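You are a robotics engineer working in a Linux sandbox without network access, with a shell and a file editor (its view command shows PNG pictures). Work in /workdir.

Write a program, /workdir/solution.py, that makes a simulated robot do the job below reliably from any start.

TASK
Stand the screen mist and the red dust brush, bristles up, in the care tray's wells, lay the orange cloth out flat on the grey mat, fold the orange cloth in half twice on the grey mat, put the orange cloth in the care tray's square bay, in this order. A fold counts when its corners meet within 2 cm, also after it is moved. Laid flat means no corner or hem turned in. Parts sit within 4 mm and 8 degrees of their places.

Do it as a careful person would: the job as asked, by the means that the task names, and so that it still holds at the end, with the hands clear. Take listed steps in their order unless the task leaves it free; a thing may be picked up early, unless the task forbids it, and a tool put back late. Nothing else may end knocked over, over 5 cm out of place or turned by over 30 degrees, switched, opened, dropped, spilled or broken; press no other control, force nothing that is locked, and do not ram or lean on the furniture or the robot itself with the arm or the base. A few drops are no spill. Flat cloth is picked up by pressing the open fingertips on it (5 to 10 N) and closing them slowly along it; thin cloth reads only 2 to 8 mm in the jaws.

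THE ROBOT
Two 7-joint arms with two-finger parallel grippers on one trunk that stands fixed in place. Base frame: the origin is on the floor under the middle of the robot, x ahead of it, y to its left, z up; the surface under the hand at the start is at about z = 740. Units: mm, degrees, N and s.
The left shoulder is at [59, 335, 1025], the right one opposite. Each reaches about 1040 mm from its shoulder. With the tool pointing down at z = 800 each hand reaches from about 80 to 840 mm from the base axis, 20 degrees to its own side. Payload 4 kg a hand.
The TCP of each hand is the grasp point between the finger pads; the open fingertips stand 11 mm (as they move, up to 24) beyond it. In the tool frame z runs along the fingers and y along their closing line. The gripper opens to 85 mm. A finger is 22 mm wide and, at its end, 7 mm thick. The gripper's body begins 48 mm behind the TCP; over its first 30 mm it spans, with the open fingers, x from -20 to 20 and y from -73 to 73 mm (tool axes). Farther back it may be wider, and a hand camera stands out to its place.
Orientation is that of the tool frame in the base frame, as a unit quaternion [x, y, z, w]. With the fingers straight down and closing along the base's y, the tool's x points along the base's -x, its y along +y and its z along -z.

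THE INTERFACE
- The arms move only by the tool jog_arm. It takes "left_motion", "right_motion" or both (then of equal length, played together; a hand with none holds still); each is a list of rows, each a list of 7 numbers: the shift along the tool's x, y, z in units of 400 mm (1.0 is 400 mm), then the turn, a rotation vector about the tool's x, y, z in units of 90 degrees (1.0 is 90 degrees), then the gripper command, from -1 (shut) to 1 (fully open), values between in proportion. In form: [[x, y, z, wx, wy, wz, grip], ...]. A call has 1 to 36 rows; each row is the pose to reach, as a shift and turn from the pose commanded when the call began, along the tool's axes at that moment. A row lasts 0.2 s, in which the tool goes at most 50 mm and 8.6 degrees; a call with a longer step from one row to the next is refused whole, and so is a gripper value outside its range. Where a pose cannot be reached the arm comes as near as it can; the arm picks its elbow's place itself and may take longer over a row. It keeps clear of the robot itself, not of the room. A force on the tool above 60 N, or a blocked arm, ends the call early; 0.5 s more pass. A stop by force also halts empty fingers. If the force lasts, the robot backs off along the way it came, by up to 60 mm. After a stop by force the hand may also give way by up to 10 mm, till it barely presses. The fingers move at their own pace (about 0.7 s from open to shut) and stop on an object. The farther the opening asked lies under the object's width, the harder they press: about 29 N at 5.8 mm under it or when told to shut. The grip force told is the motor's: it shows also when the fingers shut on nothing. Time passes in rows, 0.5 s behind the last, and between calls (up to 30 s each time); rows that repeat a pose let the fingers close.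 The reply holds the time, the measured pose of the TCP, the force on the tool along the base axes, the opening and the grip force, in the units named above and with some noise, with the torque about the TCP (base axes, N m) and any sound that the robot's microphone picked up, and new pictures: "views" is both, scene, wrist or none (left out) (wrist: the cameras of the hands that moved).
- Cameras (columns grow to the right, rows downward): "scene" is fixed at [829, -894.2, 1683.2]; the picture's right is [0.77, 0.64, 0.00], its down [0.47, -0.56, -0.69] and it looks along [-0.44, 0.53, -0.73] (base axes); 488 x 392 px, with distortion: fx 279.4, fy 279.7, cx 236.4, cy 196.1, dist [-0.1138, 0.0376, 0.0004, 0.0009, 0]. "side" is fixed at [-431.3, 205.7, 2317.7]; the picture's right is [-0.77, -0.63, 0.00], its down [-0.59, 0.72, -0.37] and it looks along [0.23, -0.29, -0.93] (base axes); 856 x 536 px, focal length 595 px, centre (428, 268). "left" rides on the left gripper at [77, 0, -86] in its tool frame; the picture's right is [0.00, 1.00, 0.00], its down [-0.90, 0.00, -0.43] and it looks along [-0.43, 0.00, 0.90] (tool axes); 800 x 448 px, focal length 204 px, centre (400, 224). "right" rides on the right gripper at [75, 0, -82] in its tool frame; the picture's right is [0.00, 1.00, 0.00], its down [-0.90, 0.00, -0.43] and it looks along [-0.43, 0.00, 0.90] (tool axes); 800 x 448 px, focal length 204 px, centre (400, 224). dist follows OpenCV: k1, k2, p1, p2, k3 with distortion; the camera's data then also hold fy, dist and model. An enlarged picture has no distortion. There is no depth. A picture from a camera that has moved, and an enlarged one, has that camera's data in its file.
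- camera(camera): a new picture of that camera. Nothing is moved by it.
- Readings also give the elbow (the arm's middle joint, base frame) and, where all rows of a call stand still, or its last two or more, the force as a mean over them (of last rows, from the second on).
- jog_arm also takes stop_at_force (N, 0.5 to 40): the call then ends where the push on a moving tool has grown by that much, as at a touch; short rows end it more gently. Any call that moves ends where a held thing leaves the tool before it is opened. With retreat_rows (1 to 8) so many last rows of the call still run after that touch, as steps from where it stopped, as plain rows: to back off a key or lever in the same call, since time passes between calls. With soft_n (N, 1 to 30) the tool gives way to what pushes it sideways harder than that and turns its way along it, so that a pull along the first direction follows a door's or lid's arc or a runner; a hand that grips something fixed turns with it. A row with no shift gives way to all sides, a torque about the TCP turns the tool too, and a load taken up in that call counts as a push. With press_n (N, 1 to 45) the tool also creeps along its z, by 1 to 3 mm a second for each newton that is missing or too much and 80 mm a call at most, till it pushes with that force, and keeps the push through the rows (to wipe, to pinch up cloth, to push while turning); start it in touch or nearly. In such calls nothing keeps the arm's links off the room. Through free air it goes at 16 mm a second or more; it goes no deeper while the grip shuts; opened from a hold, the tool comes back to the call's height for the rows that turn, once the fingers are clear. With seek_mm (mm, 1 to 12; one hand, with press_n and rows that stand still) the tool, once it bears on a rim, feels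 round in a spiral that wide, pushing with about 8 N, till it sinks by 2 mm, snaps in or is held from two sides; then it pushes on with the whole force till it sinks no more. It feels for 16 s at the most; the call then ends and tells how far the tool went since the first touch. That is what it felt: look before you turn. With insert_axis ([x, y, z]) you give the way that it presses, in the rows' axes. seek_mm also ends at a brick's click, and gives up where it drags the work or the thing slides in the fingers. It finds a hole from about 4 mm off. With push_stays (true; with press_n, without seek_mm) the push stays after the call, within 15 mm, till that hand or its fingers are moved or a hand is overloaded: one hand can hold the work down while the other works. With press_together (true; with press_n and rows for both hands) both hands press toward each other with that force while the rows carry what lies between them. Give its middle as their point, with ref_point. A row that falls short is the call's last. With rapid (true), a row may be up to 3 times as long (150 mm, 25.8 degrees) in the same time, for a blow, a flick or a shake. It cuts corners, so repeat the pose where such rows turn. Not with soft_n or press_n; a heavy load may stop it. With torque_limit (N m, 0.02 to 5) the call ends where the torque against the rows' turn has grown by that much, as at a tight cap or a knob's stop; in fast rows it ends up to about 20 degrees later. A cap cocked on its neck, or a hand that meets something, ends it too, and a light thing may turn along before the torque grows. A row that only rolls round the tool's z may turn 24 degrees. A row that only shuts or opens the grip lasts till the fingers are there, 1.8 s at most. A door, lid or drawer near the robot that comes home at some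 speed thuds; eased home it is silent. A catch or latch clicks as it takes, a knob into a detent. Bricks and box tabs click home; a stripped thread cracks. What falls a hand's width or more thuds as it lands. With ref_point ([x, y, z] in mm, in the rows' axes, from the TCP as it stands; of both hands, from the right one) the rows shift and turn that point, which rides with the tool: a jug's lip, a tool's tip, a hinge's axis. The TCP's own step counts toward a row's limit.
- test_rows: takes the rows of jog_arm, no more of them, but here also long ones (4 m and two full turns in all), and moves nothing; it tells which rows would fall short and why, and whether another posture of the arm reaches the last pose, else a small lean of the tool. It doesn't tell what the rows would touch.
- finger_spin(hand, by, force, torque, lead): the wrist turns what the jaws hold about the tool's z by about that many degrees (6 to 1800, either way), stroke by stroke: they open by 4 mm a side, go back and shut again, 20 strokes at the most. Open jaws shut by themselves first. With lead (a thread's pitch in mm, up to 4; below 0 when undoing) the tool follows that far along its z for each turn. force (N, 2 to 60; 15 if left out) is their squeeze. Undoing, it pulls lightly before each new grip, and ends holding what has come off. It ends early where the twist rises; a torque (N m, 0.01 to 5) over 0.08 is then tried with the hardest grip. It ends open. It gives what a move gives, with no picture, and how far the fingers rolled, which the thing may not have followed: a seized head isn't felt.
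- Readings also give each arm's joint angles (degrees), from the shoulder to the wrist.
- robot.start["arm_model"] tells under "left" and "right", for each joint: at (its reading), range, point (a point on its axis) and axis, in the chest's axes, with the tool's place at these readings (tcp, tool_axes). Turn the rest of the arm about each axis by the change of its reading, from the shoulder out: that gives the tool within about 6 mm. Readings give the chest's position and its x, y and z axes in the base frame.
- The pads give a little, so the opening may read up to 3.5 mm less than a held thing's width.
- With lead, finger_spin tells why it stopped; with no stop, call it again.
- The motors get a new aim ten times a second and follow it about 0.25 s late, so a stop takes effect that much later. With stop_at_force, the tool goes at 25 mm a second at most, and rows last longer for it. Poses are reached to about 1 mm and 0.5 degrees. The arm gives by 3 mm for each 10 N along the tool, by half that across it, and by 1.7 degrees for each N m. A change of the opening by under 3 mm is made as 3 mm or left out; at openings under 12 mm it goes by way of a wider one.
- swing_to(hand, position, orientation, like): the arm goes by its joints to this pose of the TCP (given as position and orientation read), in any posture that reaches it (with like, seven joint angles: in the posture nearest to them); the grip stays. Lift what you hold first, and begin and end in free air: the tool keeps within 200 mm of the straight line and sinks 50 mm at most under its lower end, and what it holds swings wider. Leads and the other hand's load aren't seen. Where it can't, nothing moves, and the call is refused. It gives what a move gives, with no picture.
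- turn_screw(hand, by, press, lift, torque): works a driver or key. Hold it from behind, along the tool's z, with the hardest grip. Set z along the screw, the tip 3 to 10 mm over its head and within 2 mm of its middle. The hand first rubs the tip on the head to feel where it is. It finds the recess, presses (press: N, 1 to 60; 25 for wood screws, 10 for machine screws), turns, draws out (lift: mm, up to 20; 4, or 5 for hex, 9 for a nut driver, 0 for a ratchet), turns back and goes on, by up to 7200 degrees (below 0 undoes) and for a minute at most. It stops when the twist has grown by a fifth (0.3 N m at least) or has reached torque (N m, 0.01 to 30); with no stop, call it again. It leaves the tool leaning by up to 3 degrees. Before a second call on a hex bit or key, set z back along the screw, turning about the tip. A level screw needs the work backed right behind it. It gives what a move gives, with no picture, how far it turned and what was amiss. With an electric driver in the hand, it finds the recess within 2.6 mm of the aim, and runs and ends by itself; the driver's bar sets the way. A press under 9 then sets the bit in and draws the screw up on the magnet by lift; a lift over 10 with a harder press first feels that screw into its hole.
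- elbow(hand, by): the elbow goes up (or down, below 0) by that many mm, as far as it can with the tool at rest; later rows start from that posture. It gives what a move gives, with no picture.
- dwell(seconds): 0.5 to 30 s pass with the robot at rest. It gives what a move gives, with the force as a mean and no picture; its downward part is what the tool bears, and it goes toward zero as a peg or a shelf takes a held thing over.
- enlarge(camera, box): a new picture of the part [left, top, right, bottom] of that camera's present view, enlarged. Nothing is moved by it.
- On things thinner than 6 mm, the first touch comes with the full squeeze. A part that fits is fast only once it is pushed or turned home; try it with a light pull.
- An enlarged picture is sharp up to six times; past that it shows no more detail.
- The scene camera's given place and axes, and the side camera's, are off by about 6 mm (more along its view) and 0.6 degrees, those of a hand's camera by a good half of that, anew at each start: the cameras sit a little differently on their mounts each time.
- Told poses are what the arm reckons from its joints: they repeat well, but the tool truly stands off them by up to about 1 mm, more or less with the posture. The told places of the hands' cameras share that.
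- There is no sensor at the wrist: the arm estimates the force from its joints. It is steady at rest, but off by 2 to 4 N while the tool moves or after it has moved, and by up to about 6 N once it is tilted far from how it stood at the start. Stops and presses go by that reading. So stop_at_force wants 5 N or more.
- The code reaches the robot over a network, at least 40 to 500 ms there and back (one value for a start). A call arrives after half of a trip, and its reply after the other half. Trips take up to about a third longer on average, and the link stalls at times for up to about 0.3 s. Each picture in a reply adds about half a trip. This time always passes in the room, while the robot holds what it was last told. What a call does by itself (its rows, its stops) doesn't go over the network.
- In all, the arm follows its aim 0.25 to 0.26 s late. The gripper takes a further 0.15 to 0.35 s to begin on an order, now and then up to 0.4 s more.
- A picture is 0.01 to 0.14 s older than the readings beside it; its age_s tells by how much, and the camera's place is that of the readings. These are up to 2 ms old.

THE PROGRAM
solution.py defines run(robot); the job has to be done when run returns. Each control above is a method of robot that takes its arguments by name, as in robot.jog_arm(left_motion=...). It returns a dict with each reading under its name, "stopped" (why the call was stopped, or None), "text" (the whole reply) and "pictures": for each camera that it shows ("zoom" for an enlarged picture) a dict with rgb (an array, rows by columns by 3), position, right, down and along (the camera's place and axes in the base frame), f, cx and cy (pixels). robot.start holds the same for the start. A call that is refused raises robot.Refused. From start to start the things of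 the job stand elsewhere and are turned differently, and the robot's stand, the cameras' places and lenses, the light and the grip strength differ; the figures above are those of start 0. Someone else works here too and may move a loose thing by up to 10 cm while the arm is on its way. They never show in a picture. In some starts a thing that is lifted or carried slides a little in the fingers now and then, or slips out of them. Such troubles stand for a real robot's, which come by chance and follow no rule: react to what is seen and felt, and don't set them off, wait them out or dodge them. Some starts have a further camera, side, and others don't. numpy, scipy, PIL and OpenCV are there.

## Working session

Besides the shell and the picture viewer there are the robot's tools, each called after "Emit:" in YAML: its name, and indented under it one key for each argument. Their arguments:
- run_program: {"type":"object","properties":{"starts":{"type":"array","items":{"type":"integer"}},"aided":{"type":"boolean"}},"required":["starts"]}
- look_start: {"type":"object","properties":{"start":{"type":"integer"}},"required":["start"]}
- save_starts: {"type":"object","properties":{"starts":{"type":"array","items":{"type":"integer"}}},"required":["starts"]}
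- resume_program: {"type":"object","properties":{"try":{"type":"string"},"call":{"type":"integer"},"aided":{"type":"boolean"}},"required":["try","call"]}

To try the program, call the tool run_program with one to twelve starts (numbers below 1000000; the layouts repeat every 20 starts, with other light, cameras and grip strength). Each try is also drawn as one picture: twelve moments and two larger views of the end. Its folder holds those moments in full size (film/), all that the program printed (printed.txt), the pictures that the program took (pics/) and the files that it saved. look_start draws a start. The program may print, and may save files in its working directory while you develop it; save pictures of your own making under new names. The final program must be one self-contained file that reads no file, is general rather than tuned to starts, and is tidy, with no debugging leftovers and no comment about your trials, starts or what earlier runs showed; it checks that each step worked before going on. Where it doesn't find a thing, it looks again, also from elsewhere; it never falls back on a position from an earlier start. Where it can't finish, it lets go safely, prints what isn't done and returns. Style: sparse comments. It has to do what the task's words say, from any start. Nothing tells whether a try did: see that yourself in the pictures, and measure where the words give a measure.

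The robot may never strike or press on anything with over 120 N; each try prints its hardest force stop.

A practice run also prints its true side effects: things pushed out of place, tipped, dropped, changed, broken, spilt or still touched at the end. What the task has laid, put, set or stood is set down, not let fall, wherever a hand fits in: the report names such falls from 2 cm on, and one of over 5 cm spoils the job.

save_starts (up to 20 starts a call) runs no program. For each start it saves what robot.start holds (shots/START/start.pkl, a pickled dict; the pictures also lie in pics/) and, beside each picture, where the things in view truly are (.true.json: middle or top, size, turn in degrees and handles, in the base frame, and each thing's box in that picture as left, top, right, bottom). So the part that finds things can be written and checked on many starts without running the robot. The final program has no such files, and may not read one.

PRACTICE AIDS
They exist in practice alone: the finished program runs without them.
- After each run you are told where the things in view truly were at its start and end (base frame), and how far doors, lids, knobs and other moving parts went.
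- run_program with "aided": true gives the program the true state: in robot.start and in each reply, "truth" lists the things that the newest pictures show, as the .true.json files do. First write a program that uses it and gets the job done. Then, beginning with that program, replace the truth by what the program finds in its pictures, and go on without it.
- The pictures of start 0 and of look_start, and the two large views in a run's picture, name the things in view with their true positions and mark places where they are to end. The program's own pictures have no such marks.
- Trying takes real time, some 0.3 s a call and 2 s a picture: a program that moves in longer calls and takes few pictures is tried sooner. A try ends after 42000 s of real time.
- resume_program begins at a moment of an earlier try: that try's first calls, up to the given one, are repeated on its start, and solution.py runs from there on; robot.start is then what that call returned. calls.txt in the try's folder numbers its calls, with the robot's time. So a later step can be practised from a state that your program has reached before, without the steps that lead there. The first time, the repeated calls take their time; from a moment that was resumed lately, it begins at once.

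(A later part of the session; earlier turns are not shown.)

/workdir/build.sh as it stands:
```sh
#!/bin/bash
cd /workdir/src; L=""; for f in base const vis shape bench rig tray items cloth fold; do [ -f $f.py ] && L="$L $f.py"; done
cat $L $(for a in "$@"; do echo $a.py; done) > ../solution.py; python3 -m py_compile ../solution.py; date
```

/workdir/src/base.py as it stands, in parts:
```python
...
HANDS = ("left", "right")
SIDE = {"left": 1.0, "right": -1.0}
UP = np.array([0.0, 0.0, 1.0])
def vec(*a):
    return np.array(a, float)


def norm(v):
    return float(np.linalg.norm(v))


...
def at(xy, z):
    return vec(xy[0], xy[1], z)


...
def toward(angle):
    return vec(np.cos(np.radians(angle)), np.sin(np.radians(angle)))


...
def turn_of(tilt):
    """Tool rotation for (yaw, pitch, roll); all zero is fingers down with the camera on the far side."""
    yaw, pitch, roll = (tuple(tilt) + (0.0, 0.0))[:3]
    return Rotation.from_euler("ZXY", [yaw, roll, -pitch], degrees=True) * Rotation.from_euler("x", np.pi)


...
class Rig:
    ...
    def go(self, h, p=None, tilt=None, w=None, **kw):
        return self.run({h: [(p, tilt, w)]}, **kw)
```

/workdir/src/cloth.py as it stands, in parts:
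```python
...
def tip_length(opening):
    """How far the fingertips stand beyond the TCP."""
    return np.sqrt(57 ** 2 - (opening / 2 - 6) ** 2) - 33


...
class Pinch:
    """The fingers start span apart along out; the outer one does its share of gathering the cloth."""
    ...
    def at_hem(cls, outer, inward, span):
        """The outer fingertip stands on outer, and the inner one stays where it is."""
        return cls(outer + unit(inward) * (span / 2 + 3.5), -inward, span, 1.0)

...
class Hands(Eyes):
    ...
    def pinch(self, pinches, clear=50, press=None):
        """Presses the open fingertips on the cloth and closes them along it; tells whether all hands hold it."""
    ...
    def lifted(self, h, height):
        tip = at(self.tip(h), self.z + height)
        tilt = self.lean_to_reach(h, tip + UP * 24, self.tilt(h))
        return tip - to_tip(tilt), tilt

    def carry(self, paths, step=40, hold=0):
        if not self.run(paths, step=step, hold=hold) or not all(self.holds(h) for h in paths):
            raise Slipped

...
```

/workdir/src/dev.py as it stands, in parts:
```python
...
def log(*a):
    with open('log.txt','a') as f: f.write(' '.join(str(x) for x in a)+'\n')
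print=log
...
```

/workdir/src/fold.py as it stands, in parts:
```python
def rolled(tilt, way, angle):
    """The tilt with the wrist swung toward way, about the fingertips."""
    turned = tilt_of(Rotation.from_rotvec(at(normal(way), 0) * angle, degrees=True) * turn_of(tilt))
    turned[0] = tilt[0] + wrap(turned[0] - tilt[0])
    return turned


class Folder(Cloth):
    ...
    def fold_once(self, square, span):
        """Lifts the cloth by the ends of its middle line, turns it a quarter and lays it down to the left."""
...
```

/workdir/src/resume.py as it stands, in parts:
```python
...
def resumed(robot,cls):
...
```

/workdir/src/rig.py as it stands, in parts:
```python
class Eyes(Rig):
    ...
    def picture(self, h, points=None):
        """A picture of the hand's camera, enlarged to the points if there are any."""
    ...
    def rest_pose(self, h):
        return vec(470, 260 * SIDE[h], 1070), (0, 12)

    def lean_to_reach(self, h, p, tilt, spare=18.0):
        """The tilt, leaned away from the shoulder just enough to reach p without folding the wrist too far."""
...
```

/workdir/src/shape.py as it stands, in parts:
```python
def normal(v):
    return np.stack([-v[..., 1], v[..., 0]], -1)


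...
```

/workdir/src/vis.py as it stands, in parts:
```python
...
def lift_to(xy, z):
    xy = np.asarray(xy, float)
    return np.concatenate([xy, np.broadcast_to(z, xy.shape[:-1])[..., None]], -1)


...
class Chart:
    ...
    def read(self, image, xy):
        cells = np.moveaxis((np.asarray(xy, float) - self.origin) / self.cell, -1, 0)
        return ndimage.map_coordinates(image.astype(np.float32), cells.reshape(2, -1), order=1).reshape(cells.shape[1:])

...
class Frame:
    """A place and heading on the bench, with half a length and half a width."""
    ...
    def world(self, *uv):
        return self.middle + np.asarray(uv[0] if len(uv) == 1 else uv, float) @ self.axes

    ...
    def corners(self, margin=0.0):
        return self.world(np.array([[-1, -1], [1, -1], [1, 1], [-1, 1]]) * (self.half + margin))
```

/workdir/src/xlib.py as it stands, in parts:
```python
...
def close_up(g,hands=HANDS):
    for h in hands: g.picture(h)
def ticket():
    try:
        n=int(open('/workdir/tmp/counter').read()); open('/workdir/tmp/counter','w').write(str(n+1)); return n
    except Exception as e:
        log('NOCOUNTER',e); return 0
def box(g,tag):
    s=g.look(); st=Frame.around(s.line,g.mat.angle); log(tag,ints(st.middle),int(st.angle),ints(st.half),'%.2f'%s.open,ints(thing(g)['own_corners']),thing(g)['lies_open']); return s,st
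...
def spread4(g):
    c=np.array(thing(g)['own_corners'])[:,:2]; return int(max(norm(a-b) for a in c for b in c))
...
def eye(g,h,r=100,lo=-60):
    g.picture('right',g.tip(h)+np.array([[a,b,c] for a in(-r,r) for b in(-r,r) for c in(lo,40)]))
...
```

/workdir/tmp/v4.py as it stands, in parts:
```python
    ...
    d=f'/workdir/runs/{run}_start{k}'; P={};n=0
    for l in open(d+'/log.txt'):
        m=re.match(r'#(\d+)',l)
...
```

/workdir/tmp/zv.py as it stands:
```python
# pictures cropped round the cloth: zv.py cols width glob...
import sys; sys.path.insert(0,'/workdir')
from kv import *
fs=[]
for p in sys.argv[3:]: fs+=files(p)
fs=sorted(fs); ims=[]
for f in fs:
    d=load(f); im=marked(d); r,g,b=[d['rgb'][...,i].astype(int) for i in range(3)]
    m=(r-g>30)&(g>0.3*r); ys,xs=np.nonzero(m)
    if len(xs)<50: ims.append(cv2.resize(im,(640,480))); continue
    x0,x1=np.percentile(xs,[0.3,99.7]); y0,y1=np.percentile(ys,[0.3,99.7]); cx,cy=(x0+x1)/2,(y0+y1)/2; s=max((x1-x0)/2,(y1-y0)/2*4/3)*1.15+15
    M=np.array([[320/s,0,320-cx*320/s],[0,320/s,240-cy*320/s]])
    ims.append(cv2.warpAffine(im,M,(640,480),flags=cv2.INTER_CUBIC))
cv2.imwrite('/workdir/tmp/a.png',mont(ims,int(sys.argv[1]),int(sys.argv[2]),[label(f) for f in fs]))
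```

View /workdir/tmp/a.png

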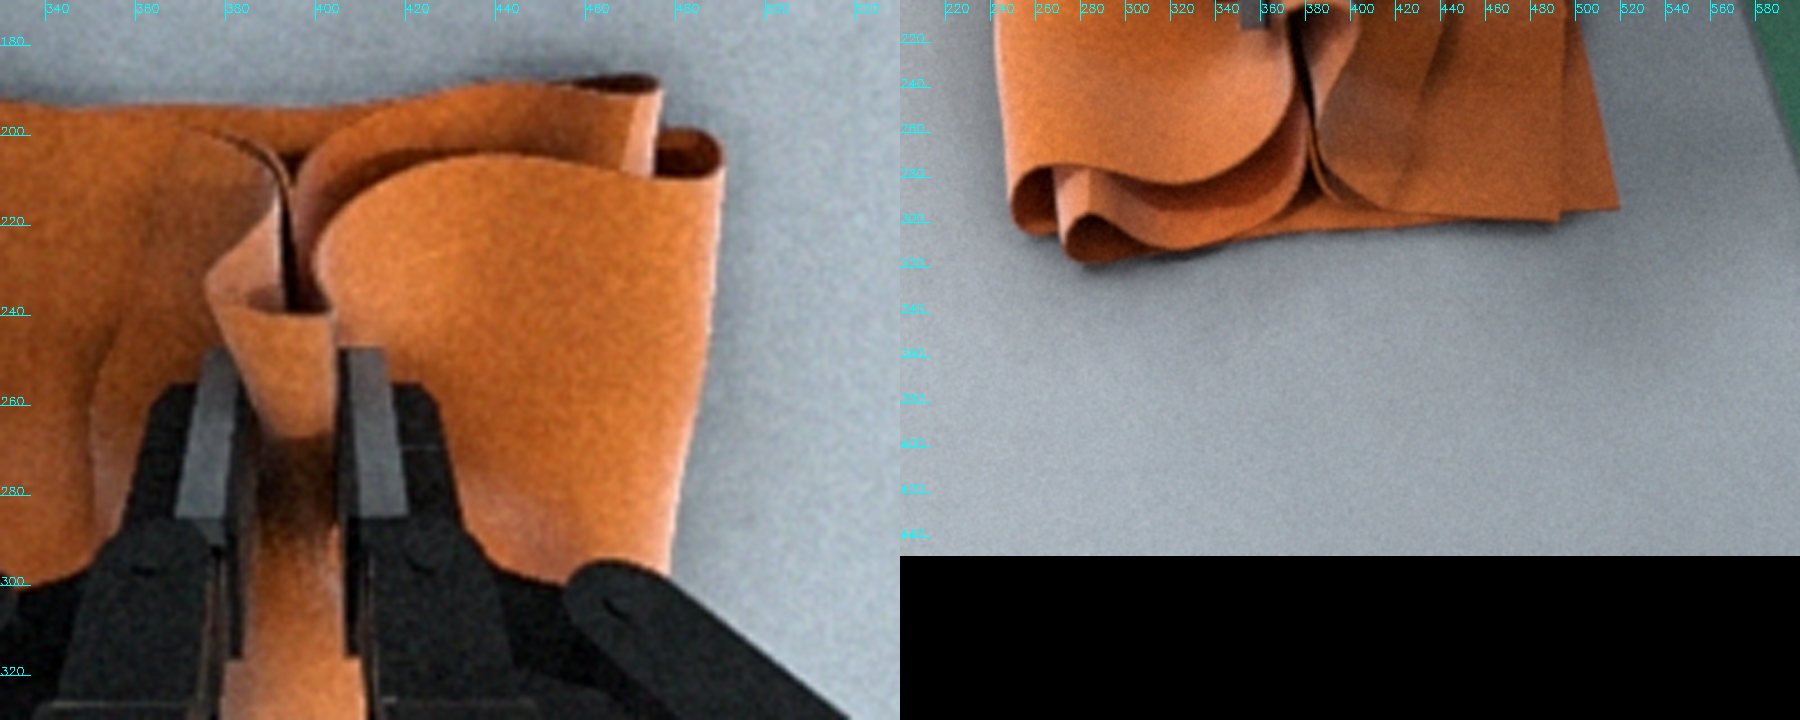

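```bash
cd /workdir && grep -H "pinch<\|trial\|carry<\|scoop" runs/*/log.txt | grep -E " w(9|1[0-9]|2[0-9])\.[0-9]" | sed 's/ C\[.*//; s/runs\///; s/\/log.txt//' | cut -c1-170; python3 - <<'EOF'
import re,glob,numpy as np,json
# largest distances between neighbouring true corners over all logs
best=[]
for f in glob.glob('/workdir/runs/*/log.txt'):
    m=0
    for l in open(f):
        r=re.search(r' C(\[\[.*?\]\]) ([0-9.]+)',l)
        if r:
            c=np.array(json.loads(r[1])); d=np.linalg.norm(c-np.roll(c,1,0),axis=1)
            if float(r[2])>0.8: m=max(m,d.max())
    if m: best.append((int(m),f.split('/')[-2]))
print(sorted(best))
EOF
```

```text
011_start1:#55 117.4s/788 jog_ pinch<lay_flat | l [600,96,765] [-108,0,0] w14.4 F[-2,0,11] T-0.35 r0.3 | r [584,-123,766] [108,0,0] w3.6 F[-2,1,11] T0.29 r-0.3
011_start1:#56 119.2s/804 jog_ pinch<lay_flat | l [600,97,778] [-108,0,0] w14.0 F[0,0,-1] | r [583,-124,779] [108,0,0] w2.4 F[1,1,0]
011_start1:#57 123.2s/842 jog_ carry<lay_flat | l [740,109,1012] [-90,4,13] w14.4 F[0,1,-1] | r [740,-99,1012] [89,5,-13] w2.4 F[1,0,1]
011_start1:#58 127.2s/876 jog_ carry<lay_flat | l [471,115,765] [-90,0,0] w14.0 F[-1,0,1] | r [469,-104,766] [90,0,0] w2.4 F[0,0,2]
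011_start1:#59 128.7s/891 jog_ unpinch<lay_flat | l [471,115,765] [-90,0,0] w14.0 F[-2,0,5] T0.10 r0.0 | r [470,-104,766] [90,0,0] w2.4 F[0,0,4] T0.24 r-0.2
011_start12:#49 96.8s/535 jog_ pinch<turn_out | l [595,-2,766] [-100,1,1] w2.1 F[8,-2,10] T-0.06 r1.2 | r [553,-197,766] [26,1,0] w11.1 F[2,-4,11] T0.09 r-0.1
011_start12:#50 98.1s/550 jog_ pinch<turn_out | l [588,-1,775] [-101,0,0] w2.1 F[0,1,0] | r [549,-195,779] [26,0,0] w11.1 F[-1,0,-1]
011_start12:#51 101.6s/577 jog_ carry<lay_away | l [411,98,1075] [-60,8,0] w2.1 F[3,1,0] | r [414,-90,1076] [38,8,0] w11.1 F[-2,1,-2]
011_start12:#52 105.1s/604 jog_ carry<lay_away | l [698,98,780] [-60,8,0] w2.1 F[0,0,-1] | r [700,-88,780] [38,8,0] w11.1 F[-1,0,-1]
011_start14:#58 128.5s/899 jog_ pinch<turn_out | l [731,104,766] [-93,0,0] w14.0 F[-6,1,8] T0.00 r-0.2 | r [683,-61,765] [9,1,0] w2.4 F[0,-7,8] T0.13 r-0.3
011_start14:#59 130.1s/913 jog_ pinch<turn_out | l [732,105,781] [-93,0,0] w14.0 F[0,0,-1] | r [680,-59,779] [9,0,0] w2.4 F[0,-1,0]
011_start14:#60 133.2s/940 jog_ carry<lay_away | l [562,81,1076] [-60,8,0] w14.0 F[1,-1,1] | r [566,-80,1076] [27,8,0] w2.4 F[0,-1,0]
011_start14:#61 137.0s/972 jog_ carry<lay_away | l [840,86,779] [-59,20,11] w14.0 F[-1,0,0] | r [845,-79,781] [27,22,-2] w2.4 F[0,0,-1]
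011_start19:#91 215.2s/1556 jog_ pinch<open_up | r [694,-33,767] [-39,0,1] w9.2 F[4,6,10] T0.33 r1.1
011_start6:#61 134.2s/994 jog_ pinch<open_up | l [513,-2,766] [-84,0,0] w12.1 F[-3,-1,10] T0.21 r-0.1
011_start6:#62 135.4s/1007 jog_ pinch<open_up | l [513,0,780] [-84,0,0] w11.5 F[0,0,0]
011_start6:#63 139.0s/1043 jog_ carry<lay_away | l [360,81,1074] [-60,8,0] w9.2 F[1,-2,1] | r [361,-86,1075] [-60,8,0] w2.0 F[0,0,-2]
011_start6:#64 143.1s/1084 jog_ carry<lay_away | l [645,79,780] [-60,8,0] w9.2 F[0,0,0] | r [647,-89,780] [-60,8,0] w2.0 F[-1,-1,0]
011_start6:#73 160.3s/1178 jog_ pinch<lay_flat | l [496,118,766] [-82,0,0] w10.8 F[-8,0,10] T0.13 r-0.2 | r [531,-148,766] [96,0,0] w4.9 F[-6,-1,7] T-0.03 r0.3
011_start6:#74 162.0s/1193 jog_ pinch<lay_flat | l [498,119,781] [-82,0,0] w10.8 F[1,1,0] | r [534,-148,781] [96,0,0] w2.0 F[-1,0,-2]
011_start6:#75 166.2s/1238 jog_ carry<lay_flat | l [742,134,1016] [-89,3,12] w10.4 F[0,0,-1] | r [740,-126,1017] [90,4,-12] w2.0 F[-1,-2,-2]
011_start8:#37 70.0s/404 jog_ pinch<open_up | r [533,-161,765] [15,0,0] w12.0 F[-2,4,7] T0.01 r0.5
011_start8:#38 71.3s/412 jog_ pinch<open_up | r [533,-165,781] [15,0,0] w12.0 F[0,-1,-2]
011_start8:#40 80.3s/482 jog_ carry<trail | r [578,-179,770] [15,0,1] w12.0 F[0,0,-1]
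011_start8:#48 95.9s/594 jog_ carry<lay_away | l [462,177,1055] [-34,8,0] w2.0 F[0,-1,1] | r [462,-69,1053] [24,8,0] w12.0 F[0,-1,-1]
011_start8:#49 99.5s/631 jog_ carry<lay_away | l [748,176,779] [-34,8,0] w2.0 F[-1,-1,1] | r [749,-73,779] [24,8,0] w12.0 F[0,-2,-1]
011_start8:#59 120.0s/829 jog_ carry<lay_away | l [461,136,1075] [-60,8,0] w2.0 F[0,-1,1] | r [462,-35,1074] [-13,8,0] w12.0 F[0,-2,0]
011_start8:#60 124.3s/871 jog_ carry<lay_away | l [745,139,780] [-60,8,0] w2.0 F[-1,-1,0] | r [748,-37,778] [-13,8,0] w12.0 F[-1,-2,2]
012_start0:#124 260.3s/2145 jog_ pinch<folds | l [688,4,766] [-87,0,0] w24.8 F[-1,0,2] T0.03 r0.0 | r [701,-256,764] [93,0,0] w36.6 F[0,-2,-1] T0.11 r0.2
012_start1:#44 98.9s/651 jog_ pinch<lay_flat | l [563,131,765] [-103,0,0] w7.6 F[-7,2,9] T0.05 r-0.3 | r [492,-81,766] [75,0,0] w10.4 F[-2,0,10] T0.11 r0.1
029_start6:#5 271.4s/137 jog_ trial | l [600,-33,767] [-95,1,1] w14.0 F[-2,1,30] T-0.39 r0.9
029_start6:#6 273.2s/167 jog_ trial | l [596,-30,793] [-95,0,0] w11.5 F[0,0,-2]
[(259, '011_start3'), (273, '012_start5'), (278, '011_start0'), (280, '012_start3'), (284, '012_start1'), (286, '012_start4'), (287, '011_start6'), (289, '009_start16'), (291, '012_start8'), (292, '011_start1'), (292, '024_start6'), (293, '010_start6'), (293, '012_start11'), (294, '011_start5'), (294, '012_start6'), (296, '013_start6'), (296, '025_start6'), (298, '012_start0')]
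```

```bash
cd /workdir && cat > src/exp12.py <<'EOF'

def run(robot):
    g=resumed(robot,Folder); m=g.mat; n=ticket(); log('TICKET',n)
    sq=Frame((528,6),0,(148,148))
    if not g.fold_once(sq,75): return
    s,st=box(g,'FOLD1')
EOF
echo 0 > tmp/counter; ./build.sh dev resume xlib exp12 guard
```

```text
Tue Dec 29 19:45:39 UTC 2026
```

Emit:
resume_program:
  try: "013_start6"
  call: 87
  aided: true

```text
start 6: the program ran to its end; ended at 220 s after 15 calls; force stops 0; side effects: none; picture: runs/030_start6/film.png
truly, at the start (base frame, mm): screen mist middle [343.0, 343.0, 785.0], turned -81.0 degrees; red dust brush middle [344.0, 250.0, 768.0], turned -147.0 degrees; orange cloth middle [411.0, -296.0, 762.0], its own corners [[423.0, -301.0, 741.0], [411.0, -393.0, 741.0], [399.0, -279.0, 807.0], [459.0, -199.0, 741.0]], 24% lying open; grey mat top [518.0, 5.0, 740.0], turned -90.0 degrees; care tray's square bay top [507.0, 315.0, 744.0], turned -90.0 degrees; care tray middle [538.0, 315.0, 755.0], turned -90.0 degrees; white charging lead middle [617.0, -360.0, 742.0]
truly, at the end (base frame, mm): screen mist middle [343.0, 343.0, 785.0], turned -81.0 degrees; red dust brush middle [344.0, 250.0, 768.0], turned -147.0 degrees; orange cloth middle [529.0, 1.0, 743.0], its own corners [[681.0, -53.0, 741.0], [674.0, -43.0, 741.0], [380.0, -73.0, 741.0], [394.0, -70.0, 742.0]], 49% lying open; grey mat top [518.0, 5.0, 740.0], turned -90.0 degrees; care tray's square bay top [507.0, 315.0, 744.0], turned -90.0 degrees; care tray middle [538.0, 315.0, 755.0], turned -90.0 degrees; white charging lead middle [617.0, -360.0, 742.0]
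```

```bash
cd /workdir; for r in 030; do cut -c1-250 runs/${r}_start6/log.txt | tail -n +3 | grep -v "came\|enla"; done; python3 tmp/zv.py 4 450 '030_start6/k*'
```

```text
TICKET 0
   PINCH left start [528, 140] out 0 span 75 share 0.5 tilt [90.  0.  0.]
   PINCH right start [528, -128] out 0 span 75 share 0.5 tilt [90.  0.  0.]
#1 189.4s/8 jog_ pinch<fold_once | l [527,141,804] [90,0,0] w74.9 F[1,0,-2] | r [528,-128,804] [90,0,0] w75.2 F[0,-1,-1] C[[676,152,743],[391,149,741],[391,-138,741],[677,-131,741]] 0.96
#2 190.8s/15 jog_ pinch<fold_once | l [527,140,758] [90,0,0] w74.9 F[0,1,0] | r [527,-128,758] [90,0,0] w75.2 F[-1,0,-1] C[[676,152,743],[391,149,741],[391,-138,741],[677,-131,741]] 0.96
#3 192.4s/33 jog_ pinch<fold_once | l [528,140,756] [90,0,0] w76.0 F[-2,2,9] T0.33 r0.2 | r [528,-127,756] [90,0,0] w76.3 F[-2,-2,9] T0.02 r0.2 C[[676,152,743],[391,149,741],[391,-138,741],[677,-131,741]] 0.95
#4 201.8s/142 jog_ pinch<fold_once | l [528,139,766] [90,0,0] w2.3 F[-2,0,10] T0.19 r-0.3 | r [528,-127,766] [90,0,0] w7.6 F[-1,1,8] T0.07 r0.1 C[[644,160,741],[418,155,741],[407,-142,741],[652,-131,741]] 0.83
#5 202.9s/153 jog_ pinch<fold_once | l [527,140,781] [90,0,0] w2.3 F[0,0,-1] | r [528,-128,781] [90,0,0] w2.0 F[1,0,-1] C[[641,166,741],[420,157,741],[407,-140,741],[650,-126,741]] 0.83 STOP stopped in row 3 (right hand): the held thing left the tool
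>> pinch True
#6 205.1s/173 jog_ carry<fold_once | l [527,140,919] [90,0,0] w2.3 F[0,0,-1] | r [527,-128,920] [90,0,0] w2.0 F[1,0,-3] C[[534,168,782],[528,159,786],[511,-130,764],[516,-112,769]] 0.12
#7 208.5s/211 jog_ carry<fold_once | l [658,-55,919] [0,5,-3] w2.3 F[-3,0,1] | r [383,-56,919] [0,0,0] w2.0 F[3,0,-1] C[[684,-60,784],[681,-42,787],[385,-45,765],[407,-46,771]] 0.13
#8 209.7s/224 jog_ carry<lay_down | l [651,-90,905] [0,5,-4] w2.3 F[0,0,0] | r [382,-92,904] [0,0,0] w2.0 F[-2,0,-2] C[[681,-78,771],[677,-75,774],[380,-73,750],[400,-74,754]] 0.13
#10 213.6s/267 jog_ carry<lay_down | l [652,54,772] [0,0,0] w2.3 F[-1,-1,1] | r [382,54,771] [0,0,0] w2.0 F[0,-1,-1] C[[682,-56,741],[674,-45,741],[379,-75,741],[393,-72,742]] 0.45
#12 217.0s/289 jog_ lay_down<fold_once | l [652,114,819] [0,0,0] w50.8 F[-1,0,-2] | r [383,114,818] [0,0,0] w50.0 F[-1,1,-1] C[[681,-53,741],[674,-43,741],[380,-73,741],[394,-70,742]] 0.49
#13 220.0s/294 jog_ look<box | l [428,145,1059] [0,8,0] w85.1 F[0,-1,1] | r [427,-187,1060] [0,8,0] w84.8 F[-2,-1,-2] C[[681,-53,741],[674,-43,741],[380,-73,741],[394,-70,742]] 0.49
FOLD1 [530, 2] 1 [151, 72] 0.48 [[681, -53, 741], [674, -43, 741], [380, -73, 741], [394, -70, 742]] 0.49
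```

View /workdir/tmp/a.png

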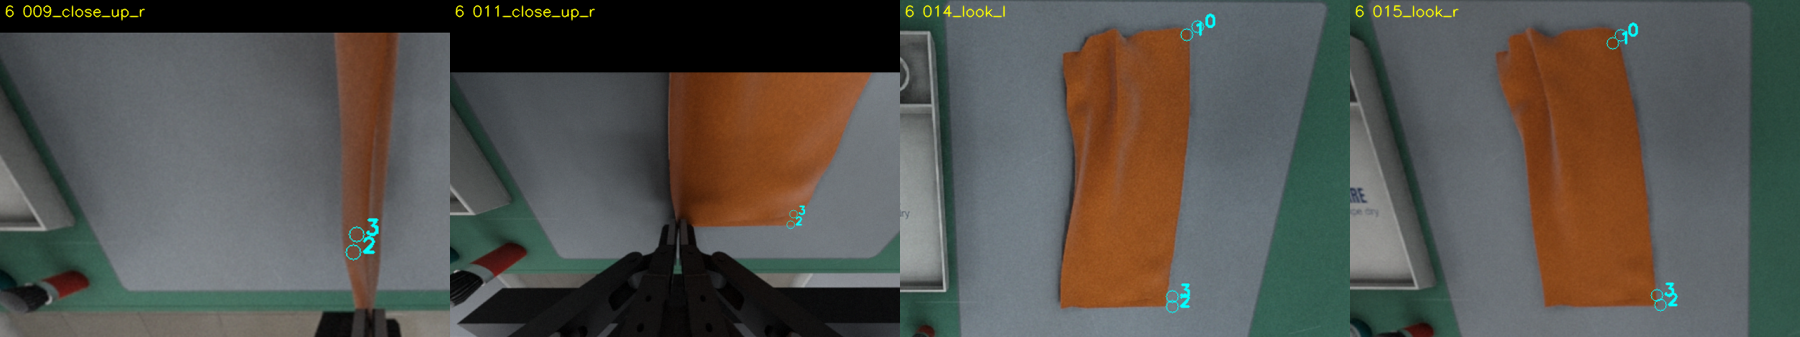

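```bash
cd /workdir && cat > src/exp13.py <<'EOF'

def lay_in(g,ends,tilts,way,hang,roll,floor):
    def pose(h,back,height,share,opening=None):
        tip=at(ends[h]-way*back,floor+height); t=g.lean_to_reach(h,tip+UP*24,rolled(tilts[h],way,roll*share),spare=12)
        return tip-turn_of(t).apply([0,0,tip_length(opening or 0)]),t,opening
    low=6+roll/5
    g.carry({h:[pose(h,hang+10,hang+60,0)] for h in ends},step=30,hold=2)
    g.carry({h:[pose(h,hang+10,hang+20,0),pose(h,hang-5,hang-5,0),pose(h,35,40,0.7),pose(h,15,low+8,1),pose(h,0,low,1)] for h in ends},step=15)
    eye(g,'left',130,-20)
    rise=np.sin(np.radians(roll))/2
    g.run({h:[pose(h,-w/2,low+w*rise,1,w) for w in(10,20,30,40)]+[pose(h,-b,low+40*rise+up,1,40) for b,up in((20,0),(35,20),(40,60))] for h in ends},step=12)
    g.grips={}
def top(g,bay):
    g.run({'left':[(at(bay.middle-vec(60,0),g.z+260),(0,0),85)]})
    g.picture('left',lift_to(Frame(bay.middle,0,(120,120)).corners(),g.z))
def by_point(g,packet,bay,place,out,span,roll,turn,gap=6):
    c=packet.world(packet.half*place); o=toward(packet.angle+out); reach=(c-packet.middle)@o
    k=Pinch.at_hem(c+o*gap,-o,span); k.tilt=vec(packet.angle+out-90,0,0)
    g.go('right',at(packet.middle+vec(-130,-130),g.z+200),(45,35))
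    if not g.pinch({'left':k}): return False
    close_up(g,['left'])
    hang=2*reach+gap-span-4
    g.carry({'left':[g.lifted('left',hang+60)]},step=20); eye(g,'left',110,-190)
    way=toward(bay.angle+out+turn); side=(c-packet.middle)@normal(o)
    lay_in(g,{'left':bay.middle+way*(hang-reach)+normal(way)*side},{'left':vec(bay.angle+out-90+turn,0,0)},way,hang,roll,g.z+4)
def run(robot):
    g=resumed(robot,Folder); m=g.mat; n=ticket(); log('TICKET',n)
    bay=Frame((507,315),0,(95,95)); packet=Frame((594,7),-5,(75,73))
    place,out,span,roll,turn=[((1,1),45,66,30,90),((0.25,1),90,52,30,0)][n]
    by_point(g,packet,bay,place,out,span,roll,turn); top(g,bay); log('SPREAD',spread4(g))
EOF
echo 0 > tmp/counter; ./build.sh dev resume xlib exp13 guard
```

```text
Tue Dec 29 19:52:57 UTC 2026
```

Emit:
resume_program:
  try: "025_start6"
  call: 118
  aided: true

```text
start 6: the program ran to its end; ended at 287 s after 15 calls; force stops 0; side effects: none; picture: runs/031_start6/film.png
truly, at the start (base frame, mm): screen mist middle [343.0, 343.0, 785.0], turned -81.0 degrees; red dust brush middle [344.0, 250.0, 768.0], turned -147.0 degrees; orange cloth middle [411.0, -296.0, 762.0], its own corners [[423.0, -301.0, 741.0], [411.0, -393.0, 741.0], [399.0, -279.0, 807.0], [459.0, -199.0, 741.0]], 24% lying open; grey mat top [518.0, 5.0, 740.0], turned -90.0 degrees; care tray's square bay top [507.0, 315.0, 744.0], turned -90.0 degrees; care tray middle [538.0, 315.0, 755.0], turned -90.0 degrees; white charging lead middle [617.0, -360.0, 742.0]
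truly, at the end (base frame, mm): screen mist middle [343.0, 343.0, 785.0], turned -81.0 degrees; red dust brush middle [344.0, 250.0, 768.0], turned -147.0 degrees; orange cloth middle [502.0, 304.0, 754.0], its own corners [[564.0, 391.0, 745.0], [580.0, 373.0, 745.0], [574.0, 379.0, 745.0], [487.0, 268.0, 744.0]], 26% lying open; grey mat top [518.0, 5.0, 740.0], turned -90.0 degrees; care tray's square bay top [507.0, 315.0, 744.0], turned -90.0 degrees; care tray middle [538.0, 315.0, 755.0], turned -90.0 degrees; white charging lead middle [617.0, -360.0, 742.0]; small flat plug middle [716.0, -334.0, 744.0], turned -90.0 degrees; wide plug middle [717.0, -386.0, 744.0], turned -90.0 degrees; black charging lead middle [617.0, -484.0, 742.0]
```

Emit:
resume_program:
  try: "025_start6"
  call: 118
  aided: true

```text
start 6: the program ran to its end; ended at 283 s after 15 calls; force stops 0; side effects: none; picture: runs/032_start6/film.png
truly, at the start (base frame, mm): screen mist middle [343.0, 343.0, 785.0], turned -81.0 degrees; red dust brush middle [344.0, 250.0, 768.0], turned -147.0 degrees; orange cloth middle [411.0, -296.0, 762.0], its own corners [[423.0, -301.0, 741.0], [411.0, -393.0, 741.0], [399.0, -279.0, 807.0], [459.0, -199.0, 741.0]], 24% lying open; grey mat top [518.0, 5.0, 740.0], turned -90.0 degrees; care tray's square bay top [507.0, 315.0, 744.0], turned -90.0 degrees; care tray middle [538.0, 315.0, 755.0], turned -90.0 degrees; white charging lead middle [617.0, -360.0, 742.0]
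truly, at the end (base frame, mm): screen mist middle [343.0, 343.0, 785.0], turned -81.0 degrees; red dust brush middle [344.0, 250.0, 768.0], turned -147.0 degrees; orange cloth middle [508.0, 305.0, 751.0], its own corners [[590.0, 254.0, 752.0], [577.0, 246.0, 745.0], [587.0, 259.0, 745.0], [562.0, 253.0, 745.0]], 24% lying open; grey mat top [518.0, 5.0, 740.0], turned -90.0 degrees; care tray's square bay top [507.0, 315.0, 744.0], turned -90.0 degrees; care tray middle [538.0, 315.0, 755.0], turned -90.0 degrees; white charging lead middle [617.0, -360.0, 742.0]; small flat plug middle [716.0, -334.0, 744.0], turned -90.0 degrees; wide plug middle [717.0, -386.0, 744.0], turned -90.0 degrees; black charging lead middle [617.0, -484.0, 742.0]
```

```bash
cd /workdir; for r in 031 032; do cut -c1-250 runs/${r}_start6/log.txt | tail -n +3 | grep -v "came\|enla"; done; python3 tmp/zv.py 4 460 '031_start6/k*' '032_start6/k*'
```

```text
TICKET 0
#1 259.3s/6 jog_ by_point | r [464,-123,940] [45,35,0] w85.1 F[-2,-2,0] C[[658,-61,744],[661,-71,742],[663,-71,741],[637,-61,741]] 0.26
   PINCH left start [652, 54] out 40 span 66 share 1.0 tilt [-50.   0.   0.]
#2 261.7s/11 jog_ pinch<by_point | l [650,53,806] [-50,0,0] w66.4 F[0,0,0] C[[658,-61,744],[661,-71,742],[663,-71,741],[637,-61,741]] 0.26
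#3 262.9s/17 jog_ pinch<by_point | l [652,53,761] [-50,0,0] w66.4 F[0,-2,1] C[[658,-61,744],[661,-71,742],[663,-72,741],[637,-61,741]] 0.26
#4 264.5s/33 jog_ pinch<by_point | l [652,52,759] [-51,0,-1] w67.7 F[-2,1,8] T-0.28 r-0.5 C[[658,-61,744],[661,-71,742],[663,-72,741],[637,-61,741]] 0.26
#5 268.1s/91 jog_ pinch<by_point | l [630,32,767] [-50,1,0] w5.6 F[4,0,8] T0.04 r0.0 C[[660,-62,743],[661,-70,742],[663,-70,741],[637,-61,741]] 0.23
#6 269.8s/124 jog_ pinch<by_point | l [627,32,780] [-50,0,0] w2.9 F[0,0,-1] C[[662,-59,743],[659,-66,742],[665,-65,741],[637,-61,741]] 0.22
>> pinch True
#8 272.6s/176 jog_ carry<by_point | l [627,32,968] [-50,0,0] w2.9 F[1,0,0] C[[668,-53,913],[675,-44,882],[688,-37,891],[663,31,831]] 0.11
#10 276.1s/240 jog_ carry<lay_in | l [588,234,974] [45,0,0] w2.9 F[0,-1,0] C[[664,291,918],[655,295,888],[647,305,899],[569,284,839]] 0.1
#11 280.9s/306 jog_ carry<lay_in | l [471,353,777] [45,0,-30] w2.9 F[1,-3,3] C[[569,387,749],[584,367,745],[579,374,745],[490,266,745]] 0.23
#13 284.1s/334 jog_ lay_in<by_point | l [442,381,844] [45,0,-30] w40.3 F[0,-3,0] C[[564,391,745],[580,373,745],[574,379,745],[487,268,744]] 0.26
#14 286.7s/339 jog_ top | l [447,315,1001] [0,0,0] w85.1 F[1,0,-1] C[[564,391,745],[580,373,745],[574,379,745],[487,268,744]] 0.26
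SPREAD 145
TICKET 1
#1 259.3s/5 jog_ by_point | r [464,-123,940] [45,35,0] w85.1 F[-2,-2,0] C[[658,-61,744],[661,-71,742],[663,-71,741],[637,-61,741]] 0.26
   PINCH left start [617, 55] out 85 span 52 share 1.0 tilt [-5.  0.  0.]
#2 261.7s/9 jog_ pinch<by_point | l [616,54,809] [-5,0,0] w52.4 F[1,0,0] C[[658,-61,744],[661,-71,742],[663,-71,741],[637,-61,741]] 0.26
#3 262.9s/14 jog_ pinch<by_point | l [617,55,764] [-5,0,0] w52.4 F[1,-2,1] C[[658,-61,744],[661,-71,742],[663,-71,741],[637,-61,741]] 0.26
#4 264.5s/26 jog_ pinch<by_point | l [617,53,762] [-5,0,0] w53.3 F[-2,-1,8] T-0.21 r-0.5 C[[658,-61,744],[661,-71,742],[663,-71,741],[637,-61,741]] 0.26
#5 267.5s/70 jog_ pinch<by_point | l [620,32,768] [-5,1,0] w11.5 F[3,5,10] T-0.06 r0.5 C[[661,-66,743],[655,-84,742],[657,-84,741],[637,-64,740]] 0.23
#6 268.7s/88 jog_ pinch<by_point | l [615,29,781] [-5,0,0] w3.2 F[0,0,-1] C[[664,-61,742],[655,-83,742],[656,-83,741],[636,-65,741]] 0.22
>> pinch True
#8 270.8s/122 jog_ carry<by_point | l [615,30,920] [-5,0,0] w3.2 F[1,0,-2] C[[673,4,809],[658,15,780],[675,18,780],[650,25,775]] 0.08
#10 273.6s/160 jog_ carry<lay_in | l [526,232,923] [0,0,0] w3.2 F[1,-1,0] C[[587,219,810],[570,231,782],[589,236,783],[564,241,778]] 0.08
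#11 277.4s/206 jog_ carry<lay_in | l [526,350,777] [0,0,-30] w4.3 F[1,-4,4] C[[588,253,750],[575,243,745],[586,256,745],[561,250,745]] 0.21
#13 280.8s/227 jog_ lay_in<by_point | l [526,389,845] [1,0,-30] w40.0 F[-1,0,1] C[[590,254,752],[577,246,745],[587,259,745],[562,253,745]] 0.24
#14 282.4s/229 jog_ top | l [446,316,1000] [0,0,0] w85.1 F[0,0,0] C[[590,254,752],[577,246,745],[587,259,745],[562,253,745]] 0.24
SPREAD 28
```

View /workdir/tmp/a.png

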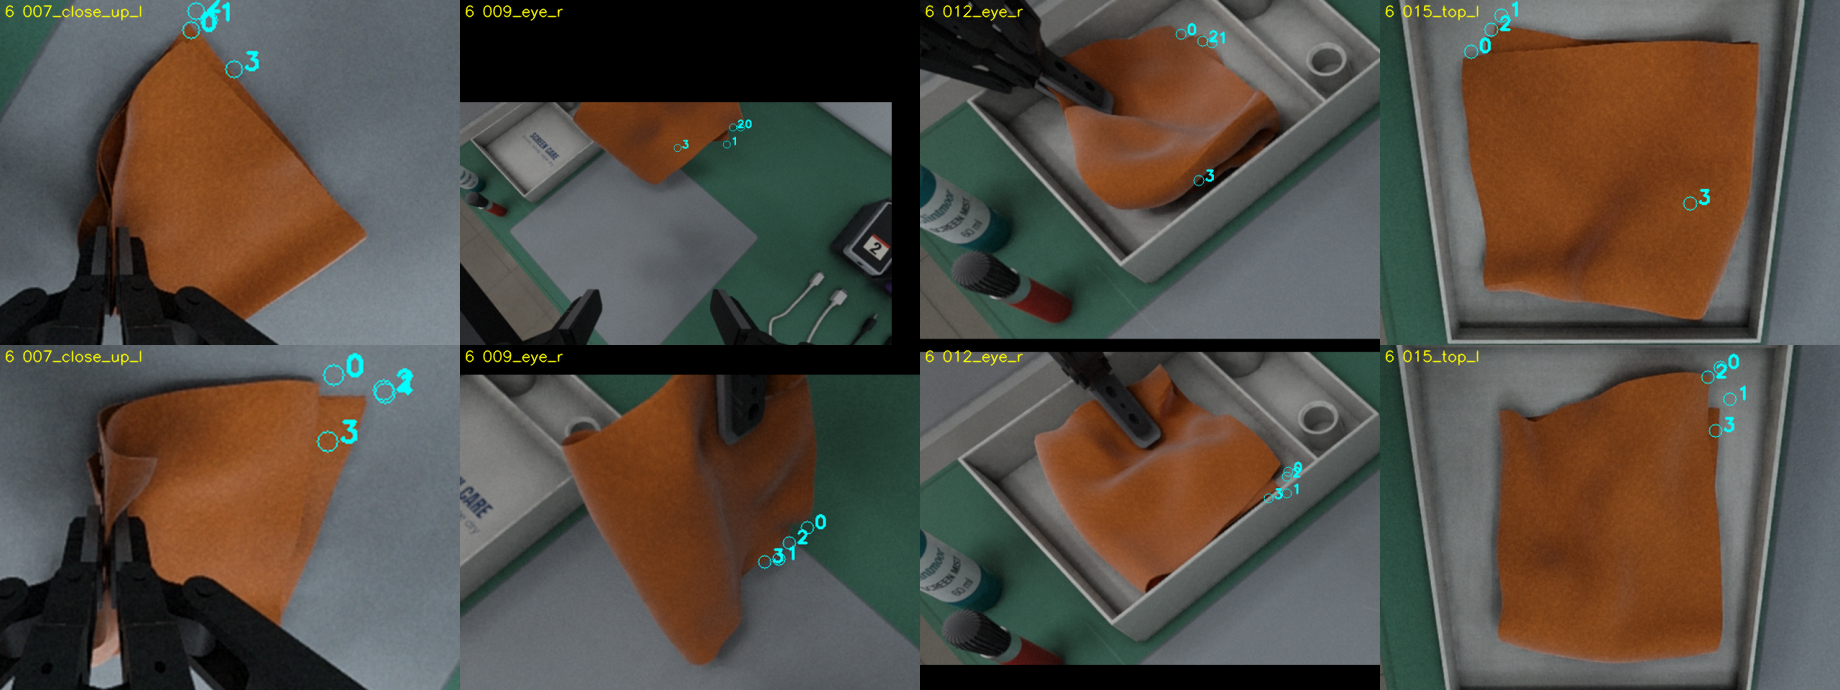

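```bash
cd /workdir && python3 - <<'EOF'
s=open('src/exp13.py').read()
s=s.replace("if not g.pinch({'left':k}): return False","if not g.pinch({'left':k},press=18): return False")
s=s[:s.index('def run(robot)')]+'''
def by_ends(g,packet,bay,span,roll,gap=6):
    along=packet.axes[0]; P={}
    for h,pitch in(('left',-14),('right',-20)):
        P[h]=Pinch.at_hem(packet.world(-packet.half[0]-gap,SIDE[h]*(packet.half[1]-14)),along,span); P[h].tilt=vec(packet.angle+90*SIDE[h],pitch,0)
    g.run({h:[(at(k.start+packet.axes[1]*SIDE[h]*70,g.z+200),k.tilt)] for h,k in P.items()})
    if not g.pinch(P,press=18): return False
    close_up(g,['right'])
    hang=2*packet.half[0]+gap-span-4
    g.carry({h:[g.lifted(h,hang+60)] for h in HANDS},step=20)
    L=norm(g.tip('left')-g.tip('right')); way=-bay.axes[0]
    lay_in(g,{h:bay.world(packet.half[0]-hang,SIDE[h]*L/2) for h in HANDS},{h:k.tilt+vec(bay.angle-packet.angle,0,0) for h,k in P.items()},way,hang,roll,g.z+4)
    g.go('right',*g.rest_pose('right'))
def run(robot):
    g=resumed(robot,Folder); m=g.mat; n=ticket(); log('TICKET',n)
    bay=Frame((507,315),0,(95,95)); packet=Frame((594,7),-5,(75,73))
    if n==0: by_point(g,packet,bay,(0.15,1),90,72,30,0)
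    else: by_ends(g,packet,bay,72,30)
    top(g,bay); log('SPREAD',spread4(g))
'''
s=s.replace("    eye(g,'left',130,-20)\n","    close_up(g,['right']) if len(ends)>1 else eye(g,'left',130,-20)\n")
open('src/exp13.py','w').write(s)
EOF
echo 0 > tmp/counter; ./build.sh dev resume xlib exp13 guard
```

```text
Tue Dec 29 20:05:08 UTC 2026
```

Emit:
resume_program:
  try: "025_start6"
  call: 118
  aided: true

```text
start 6: the program ran to its end; ended at 285 s after 15 calls; force stops 0; side effects: none; picture: runs/033_start6/film.png
truly, at the start (base frame, mm): screen mist middle [343.0, 343.0, 785.0], turned -81.0 degrees; red dust brush middle [344.0, 250.0, 768.0], turned -147.0 degrees; orange cloth middle [411.0, -296.0, 762.0], its own corners [[423.0, -301.0, 741.0], [411.0, -393.0, 741.0], [399.0, -279.0, 807.0], [459.0, -199.0, 741.0]], 24% lying open; grey mat top [518.0, 5.0, 740.0], turned -90.0 degrees; care tray's square bay top [507.0, 315.0, 744.0], turned -90.0 degrees; care tray middle [538.0, 315.0, 755.0], turned -90.0 degrees; white charging lead middle [617.0, -360.0, 742.0]
truly, at the end (base frame, mm): screen mist middle [343.0, 343.0, 785.0], turned -81.0 degrees; red dust brush middle [344.0, 250.0, 768.0], turned -147.0 degrees; orange cloth middle [506.0, 300.0, 753.0], its own corners [[586.0, 261.0, 746.0], [586.0, 240.0, 747.0], [586.0, 249.0, 745.0], [554.0, 252.0, 744.0]], 24% lying open; grey mat top [518.0, 5.0, 740.0], turned -90.0 degrees; care tray's square bay top [507.0, 315.0, 744.0], turned -90.0 degrees; care tray middle [538.0, 315.0, 755.0], turned -90.0 degrees; white charging lead middle [617.0, -360.0, 742.0]; small flat plug middle [716.0, -334.0, 744.0], turned -90.0 degrees; wide plug middle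 [717.0, -386.0, 744.0], turned -90.0 degrees; black charging lead middle [617.0, -484.0, 742.0]
```

Emit:
resume_program:
  try: "025_start6"
  call: 118
  aided: true

```text
start 6: the program ran to its end; ended at 276 s after 9 calls; force stops 0; side effects: microfibre is still touched; picture: runs/034_start6/film.png
truly, at the start (base frame, mm): screen mist middle [343.0, 343.0, 785.0], turned -81.0 degrees; red dust brush middle [344.0, 250.0, 768.0], turned -147.0 degrees; orange cloth middle [411.0, -296.0, 762.0], its own corners [[423.0, -301.0, 741.0], [411.0, -393.0, 741.0], [399.0, -279.0, 807.0], [459.0, -199.0, 741.0]], 24% lying open; grey mat top [518.0, 5.0, 740.0], turned -90.0 degrees; care tray's square bay top [507.0, 315.0, 744.0], turned -90.0 degrees; care tray middle [538.0, 315.0, 755.0], turned -90.0 degrees; white charging lead middle [617.0, -360.0, 742.0]
truly, at the end (base frame, mm): screen mist middle [343.0, 343.0, 785.0], turned -81.0 degrees; red dust brush middle [344.0, 250.0, 768.0], turned -147.0 degrees; orange cloth middle [594.0, 311.0, 860.0], its own corners [[597.0, 242.0, 809.0], [594.0, 250.0, 797.0], [582.0, 243.0, 798.0], [585.0, 257.0, 815.0]], 8% lying open; grey mat top [518.0, 5.0, 740.0], turned -90.0 degrees; care tray's square bay top [507.0, 315.0, 744.0], turned -90.0 degrees; care tray middle [538.0, 315.0, 755.0], turned -90.0 degrees
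```

```bash
cd /workdir; for r in 033 034; do cut -c1-250 runs/${r}_start6/log.txt | tail -n +7 | grep -v "came\|enla"; done; python3 tmp/zv.py 4 460 '033_start6/k*' '034_start6/k*'
```

```text
#3 263.0s/14 jog_ pinch<by_point | l [608,45,759] [-5,0,0] w72.4 F[0,-2,2] C[[658,-61,744],[661,-71,742],[663,-71,741],[637,-61,741]] 0.26
#4 265.2s/38 jog_ pinch<by_point | l [608,42,755] [-5,0,0] w75.6 F[-3,-1,18] T-0.09 r-0.3 C[[658,-61,744],[661,-71,742],[663,-71,741],[637,-61,741]] 0.26
#5 270.0s/111 jog_ pinch<by_point | l [611,18,766] [-5,0,1] w10.8 F[0,12,21] T0.13 r0.8 C[[662,-55,750],[660,-72,741],[662,-72,741],[637,-61,741]] 0.19
#6 271.8s/139 jog_ pinch<by_point | l [605,10,771] [-5,0,0] w4.9 F[0,-1,0] C[[659,-64,749],[656,-86,741],[657,-85,741],[634,-70,741]] 0.2
>> pinch True
#8 274.0s/169 jog_ carry<by_point | l [604,11,899] [-5,0,0] w4.9 F[0,0,0] C[[658,-24,811],[667,-1,787],[668,5,784],[643,14,785]] 0.09
#10 276.8s/211 jog_ carry<lay_in | l [518,231,903] [0,0,0] w4.9 F[1,-2,0] C[[575,199,816],[583,226,791],[583,231,788],[557,237,789]] 0.09
#11 280.2s/271 jog_ carry<lay_in | l [519,331,777] [0,0,-30] w4.9 F[-1,-1,2] C[[583,257,747],[586,240,746],[586,249,745],[554,252,744]] 0.21
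#13 283.4s/299 jog_ lay_in<by_point | l [518,370,846] [0,0,-30] w40.3 F[0,0,-1] C[[586,261,746],[586,240,747],[586,249,745],[554,252,744]] 0.24
#14 284.8s/303 jog_ top | l [447,316,999] [0,0,0] w85.1 F[0,-1,0] C[[586,261,746],[586,240,747],[586,249,745],[554,252,744]] 0.24
SPREAD 34
#2 261.9s/15 jog_ pinch<by_ends | l [557,62,807] [85,-14,0] w72.4 F[1,-1,1] | r [548,-44,808] [-95,-20,0] w72.0 F[-1,-1,-1] C[[658,-61,744],[661,-71,742],[663,-71,741],[637,-61,741]] 0.26
#3 263.1s/23 jog_ pinch<by_ends | l [560,62,764] [85,-14,-1] w73.3 F[2,-1,6] | r [548,-44,762] [-95,-20,0] w72.0 F[-1,-2,0] C[[660,-62,743],[662,-69,741],[664,-68,741],[637,-61,741]] 0.25
#4 265.5s/59 jog_ pinch<by_ends | l [561,61,758] [85,-14,-1] w75.6 F[0,4,18] T0.23 r-0.6 | r [552,-41,759] [-95,-20,0] w75.2 F[-2,-8,16] T0.08 r0.5 C[[660,-62,743],[662,-70,741],[664,-68,741],[637,-61,741]] 0.26
#5 269.3s/133 jog_ pinch<by_ends | l [592,56,768] [85,-15,0] w3.6 F[-8,1,18] T-0.09 r-0.2 | r [585,-40,769] [-95,-21,0] w5.2 F[-7,0,18] T0.20 r0.4 C[[645,-70,743],[659,-70,742],[658,-68,741],[637,-61,741]] 0.15
#6 270.5s/167 jog_ pinch<by_ends | l [593,57,778] [85,-14,0] w3.2 F[-1,-2,0] | r [585,-43,776] [-95,-20,0] w5.2 F[0,-1,0] C[[648,-72,743],[660,-72,741],[658,-70,741],[637,-61,741]] 0.16
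>> pinch True
#8 272.7s/215 jog_ carry<by_ends | l [594,57,906] [85,-14,0] w3.2 F[0,-1,0] | r [585,-43,906] [-95,-20,0] w5.2 F[-1,-1,-1] C[[597,-64,810],[593,-52,795],[577,-61,797],[582,-50,814]] 0.09
#9 275.9s/265 jog_ carry<lay_in | l [590,369,907] [90,-14,0] w3.2 F[-1,-11,2] | r [586,260,906] [-90,-23,3] w5.2 F[1,9,-1] C[[600,241,809],[596,250,797],[583,243,798],[586,257,815]] 0.08
CRASH Traceback (most recent call last):
  File "solution.py", line 1219, in run
    try: _run(robot)
         ~~~~^^^^^^^
  File "solution.py", line 1214, in run
    else: by_ends(g,packet,bay,72,30)
          ~~~~~~~^^^^^^^^^^^^^^^^^^^^
  File "solution.py", line 1208, in by_ends
    lay_in(g,{h:bay.world(packet.half[0]-hang,SIDE[h]*L/2) for h in HANDS},{h:k.tilt+vec(bay.angle-packet.angle,0,0) for h,k in P.items()},way,hang,roll,g.z+4)
    ~~~~~~^^^^^^^^^^^^^^^^^^^^^^^^^^^^^^^^^^^^^^^^^^^^^^^^^^^^^^^^^^^^^^^^^^^^^^^^^^^^^^^^^^^^^^^^^^^^^^^^^^^^^^^^^^^^^^^^^^^^^^^^^^^^^^^^^^^^^^^^^^^^^^^^^^^^^
  File "solution.py", line 1178, in lay_in
    g.carry({h:[pose(h,hang+10,hang+60,0)] for h in ends},step=30,hold=2)
    ~~~~~~~^^^^^^^^^^^^^^^^^^^^^^^^^^^^^^^^^^^^^^^^^^^^^^^^^^^^^^^^^^^^^^
  File "solution.py", line 716, in carry
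    raise Slipped
<run_path>.Slipped
```

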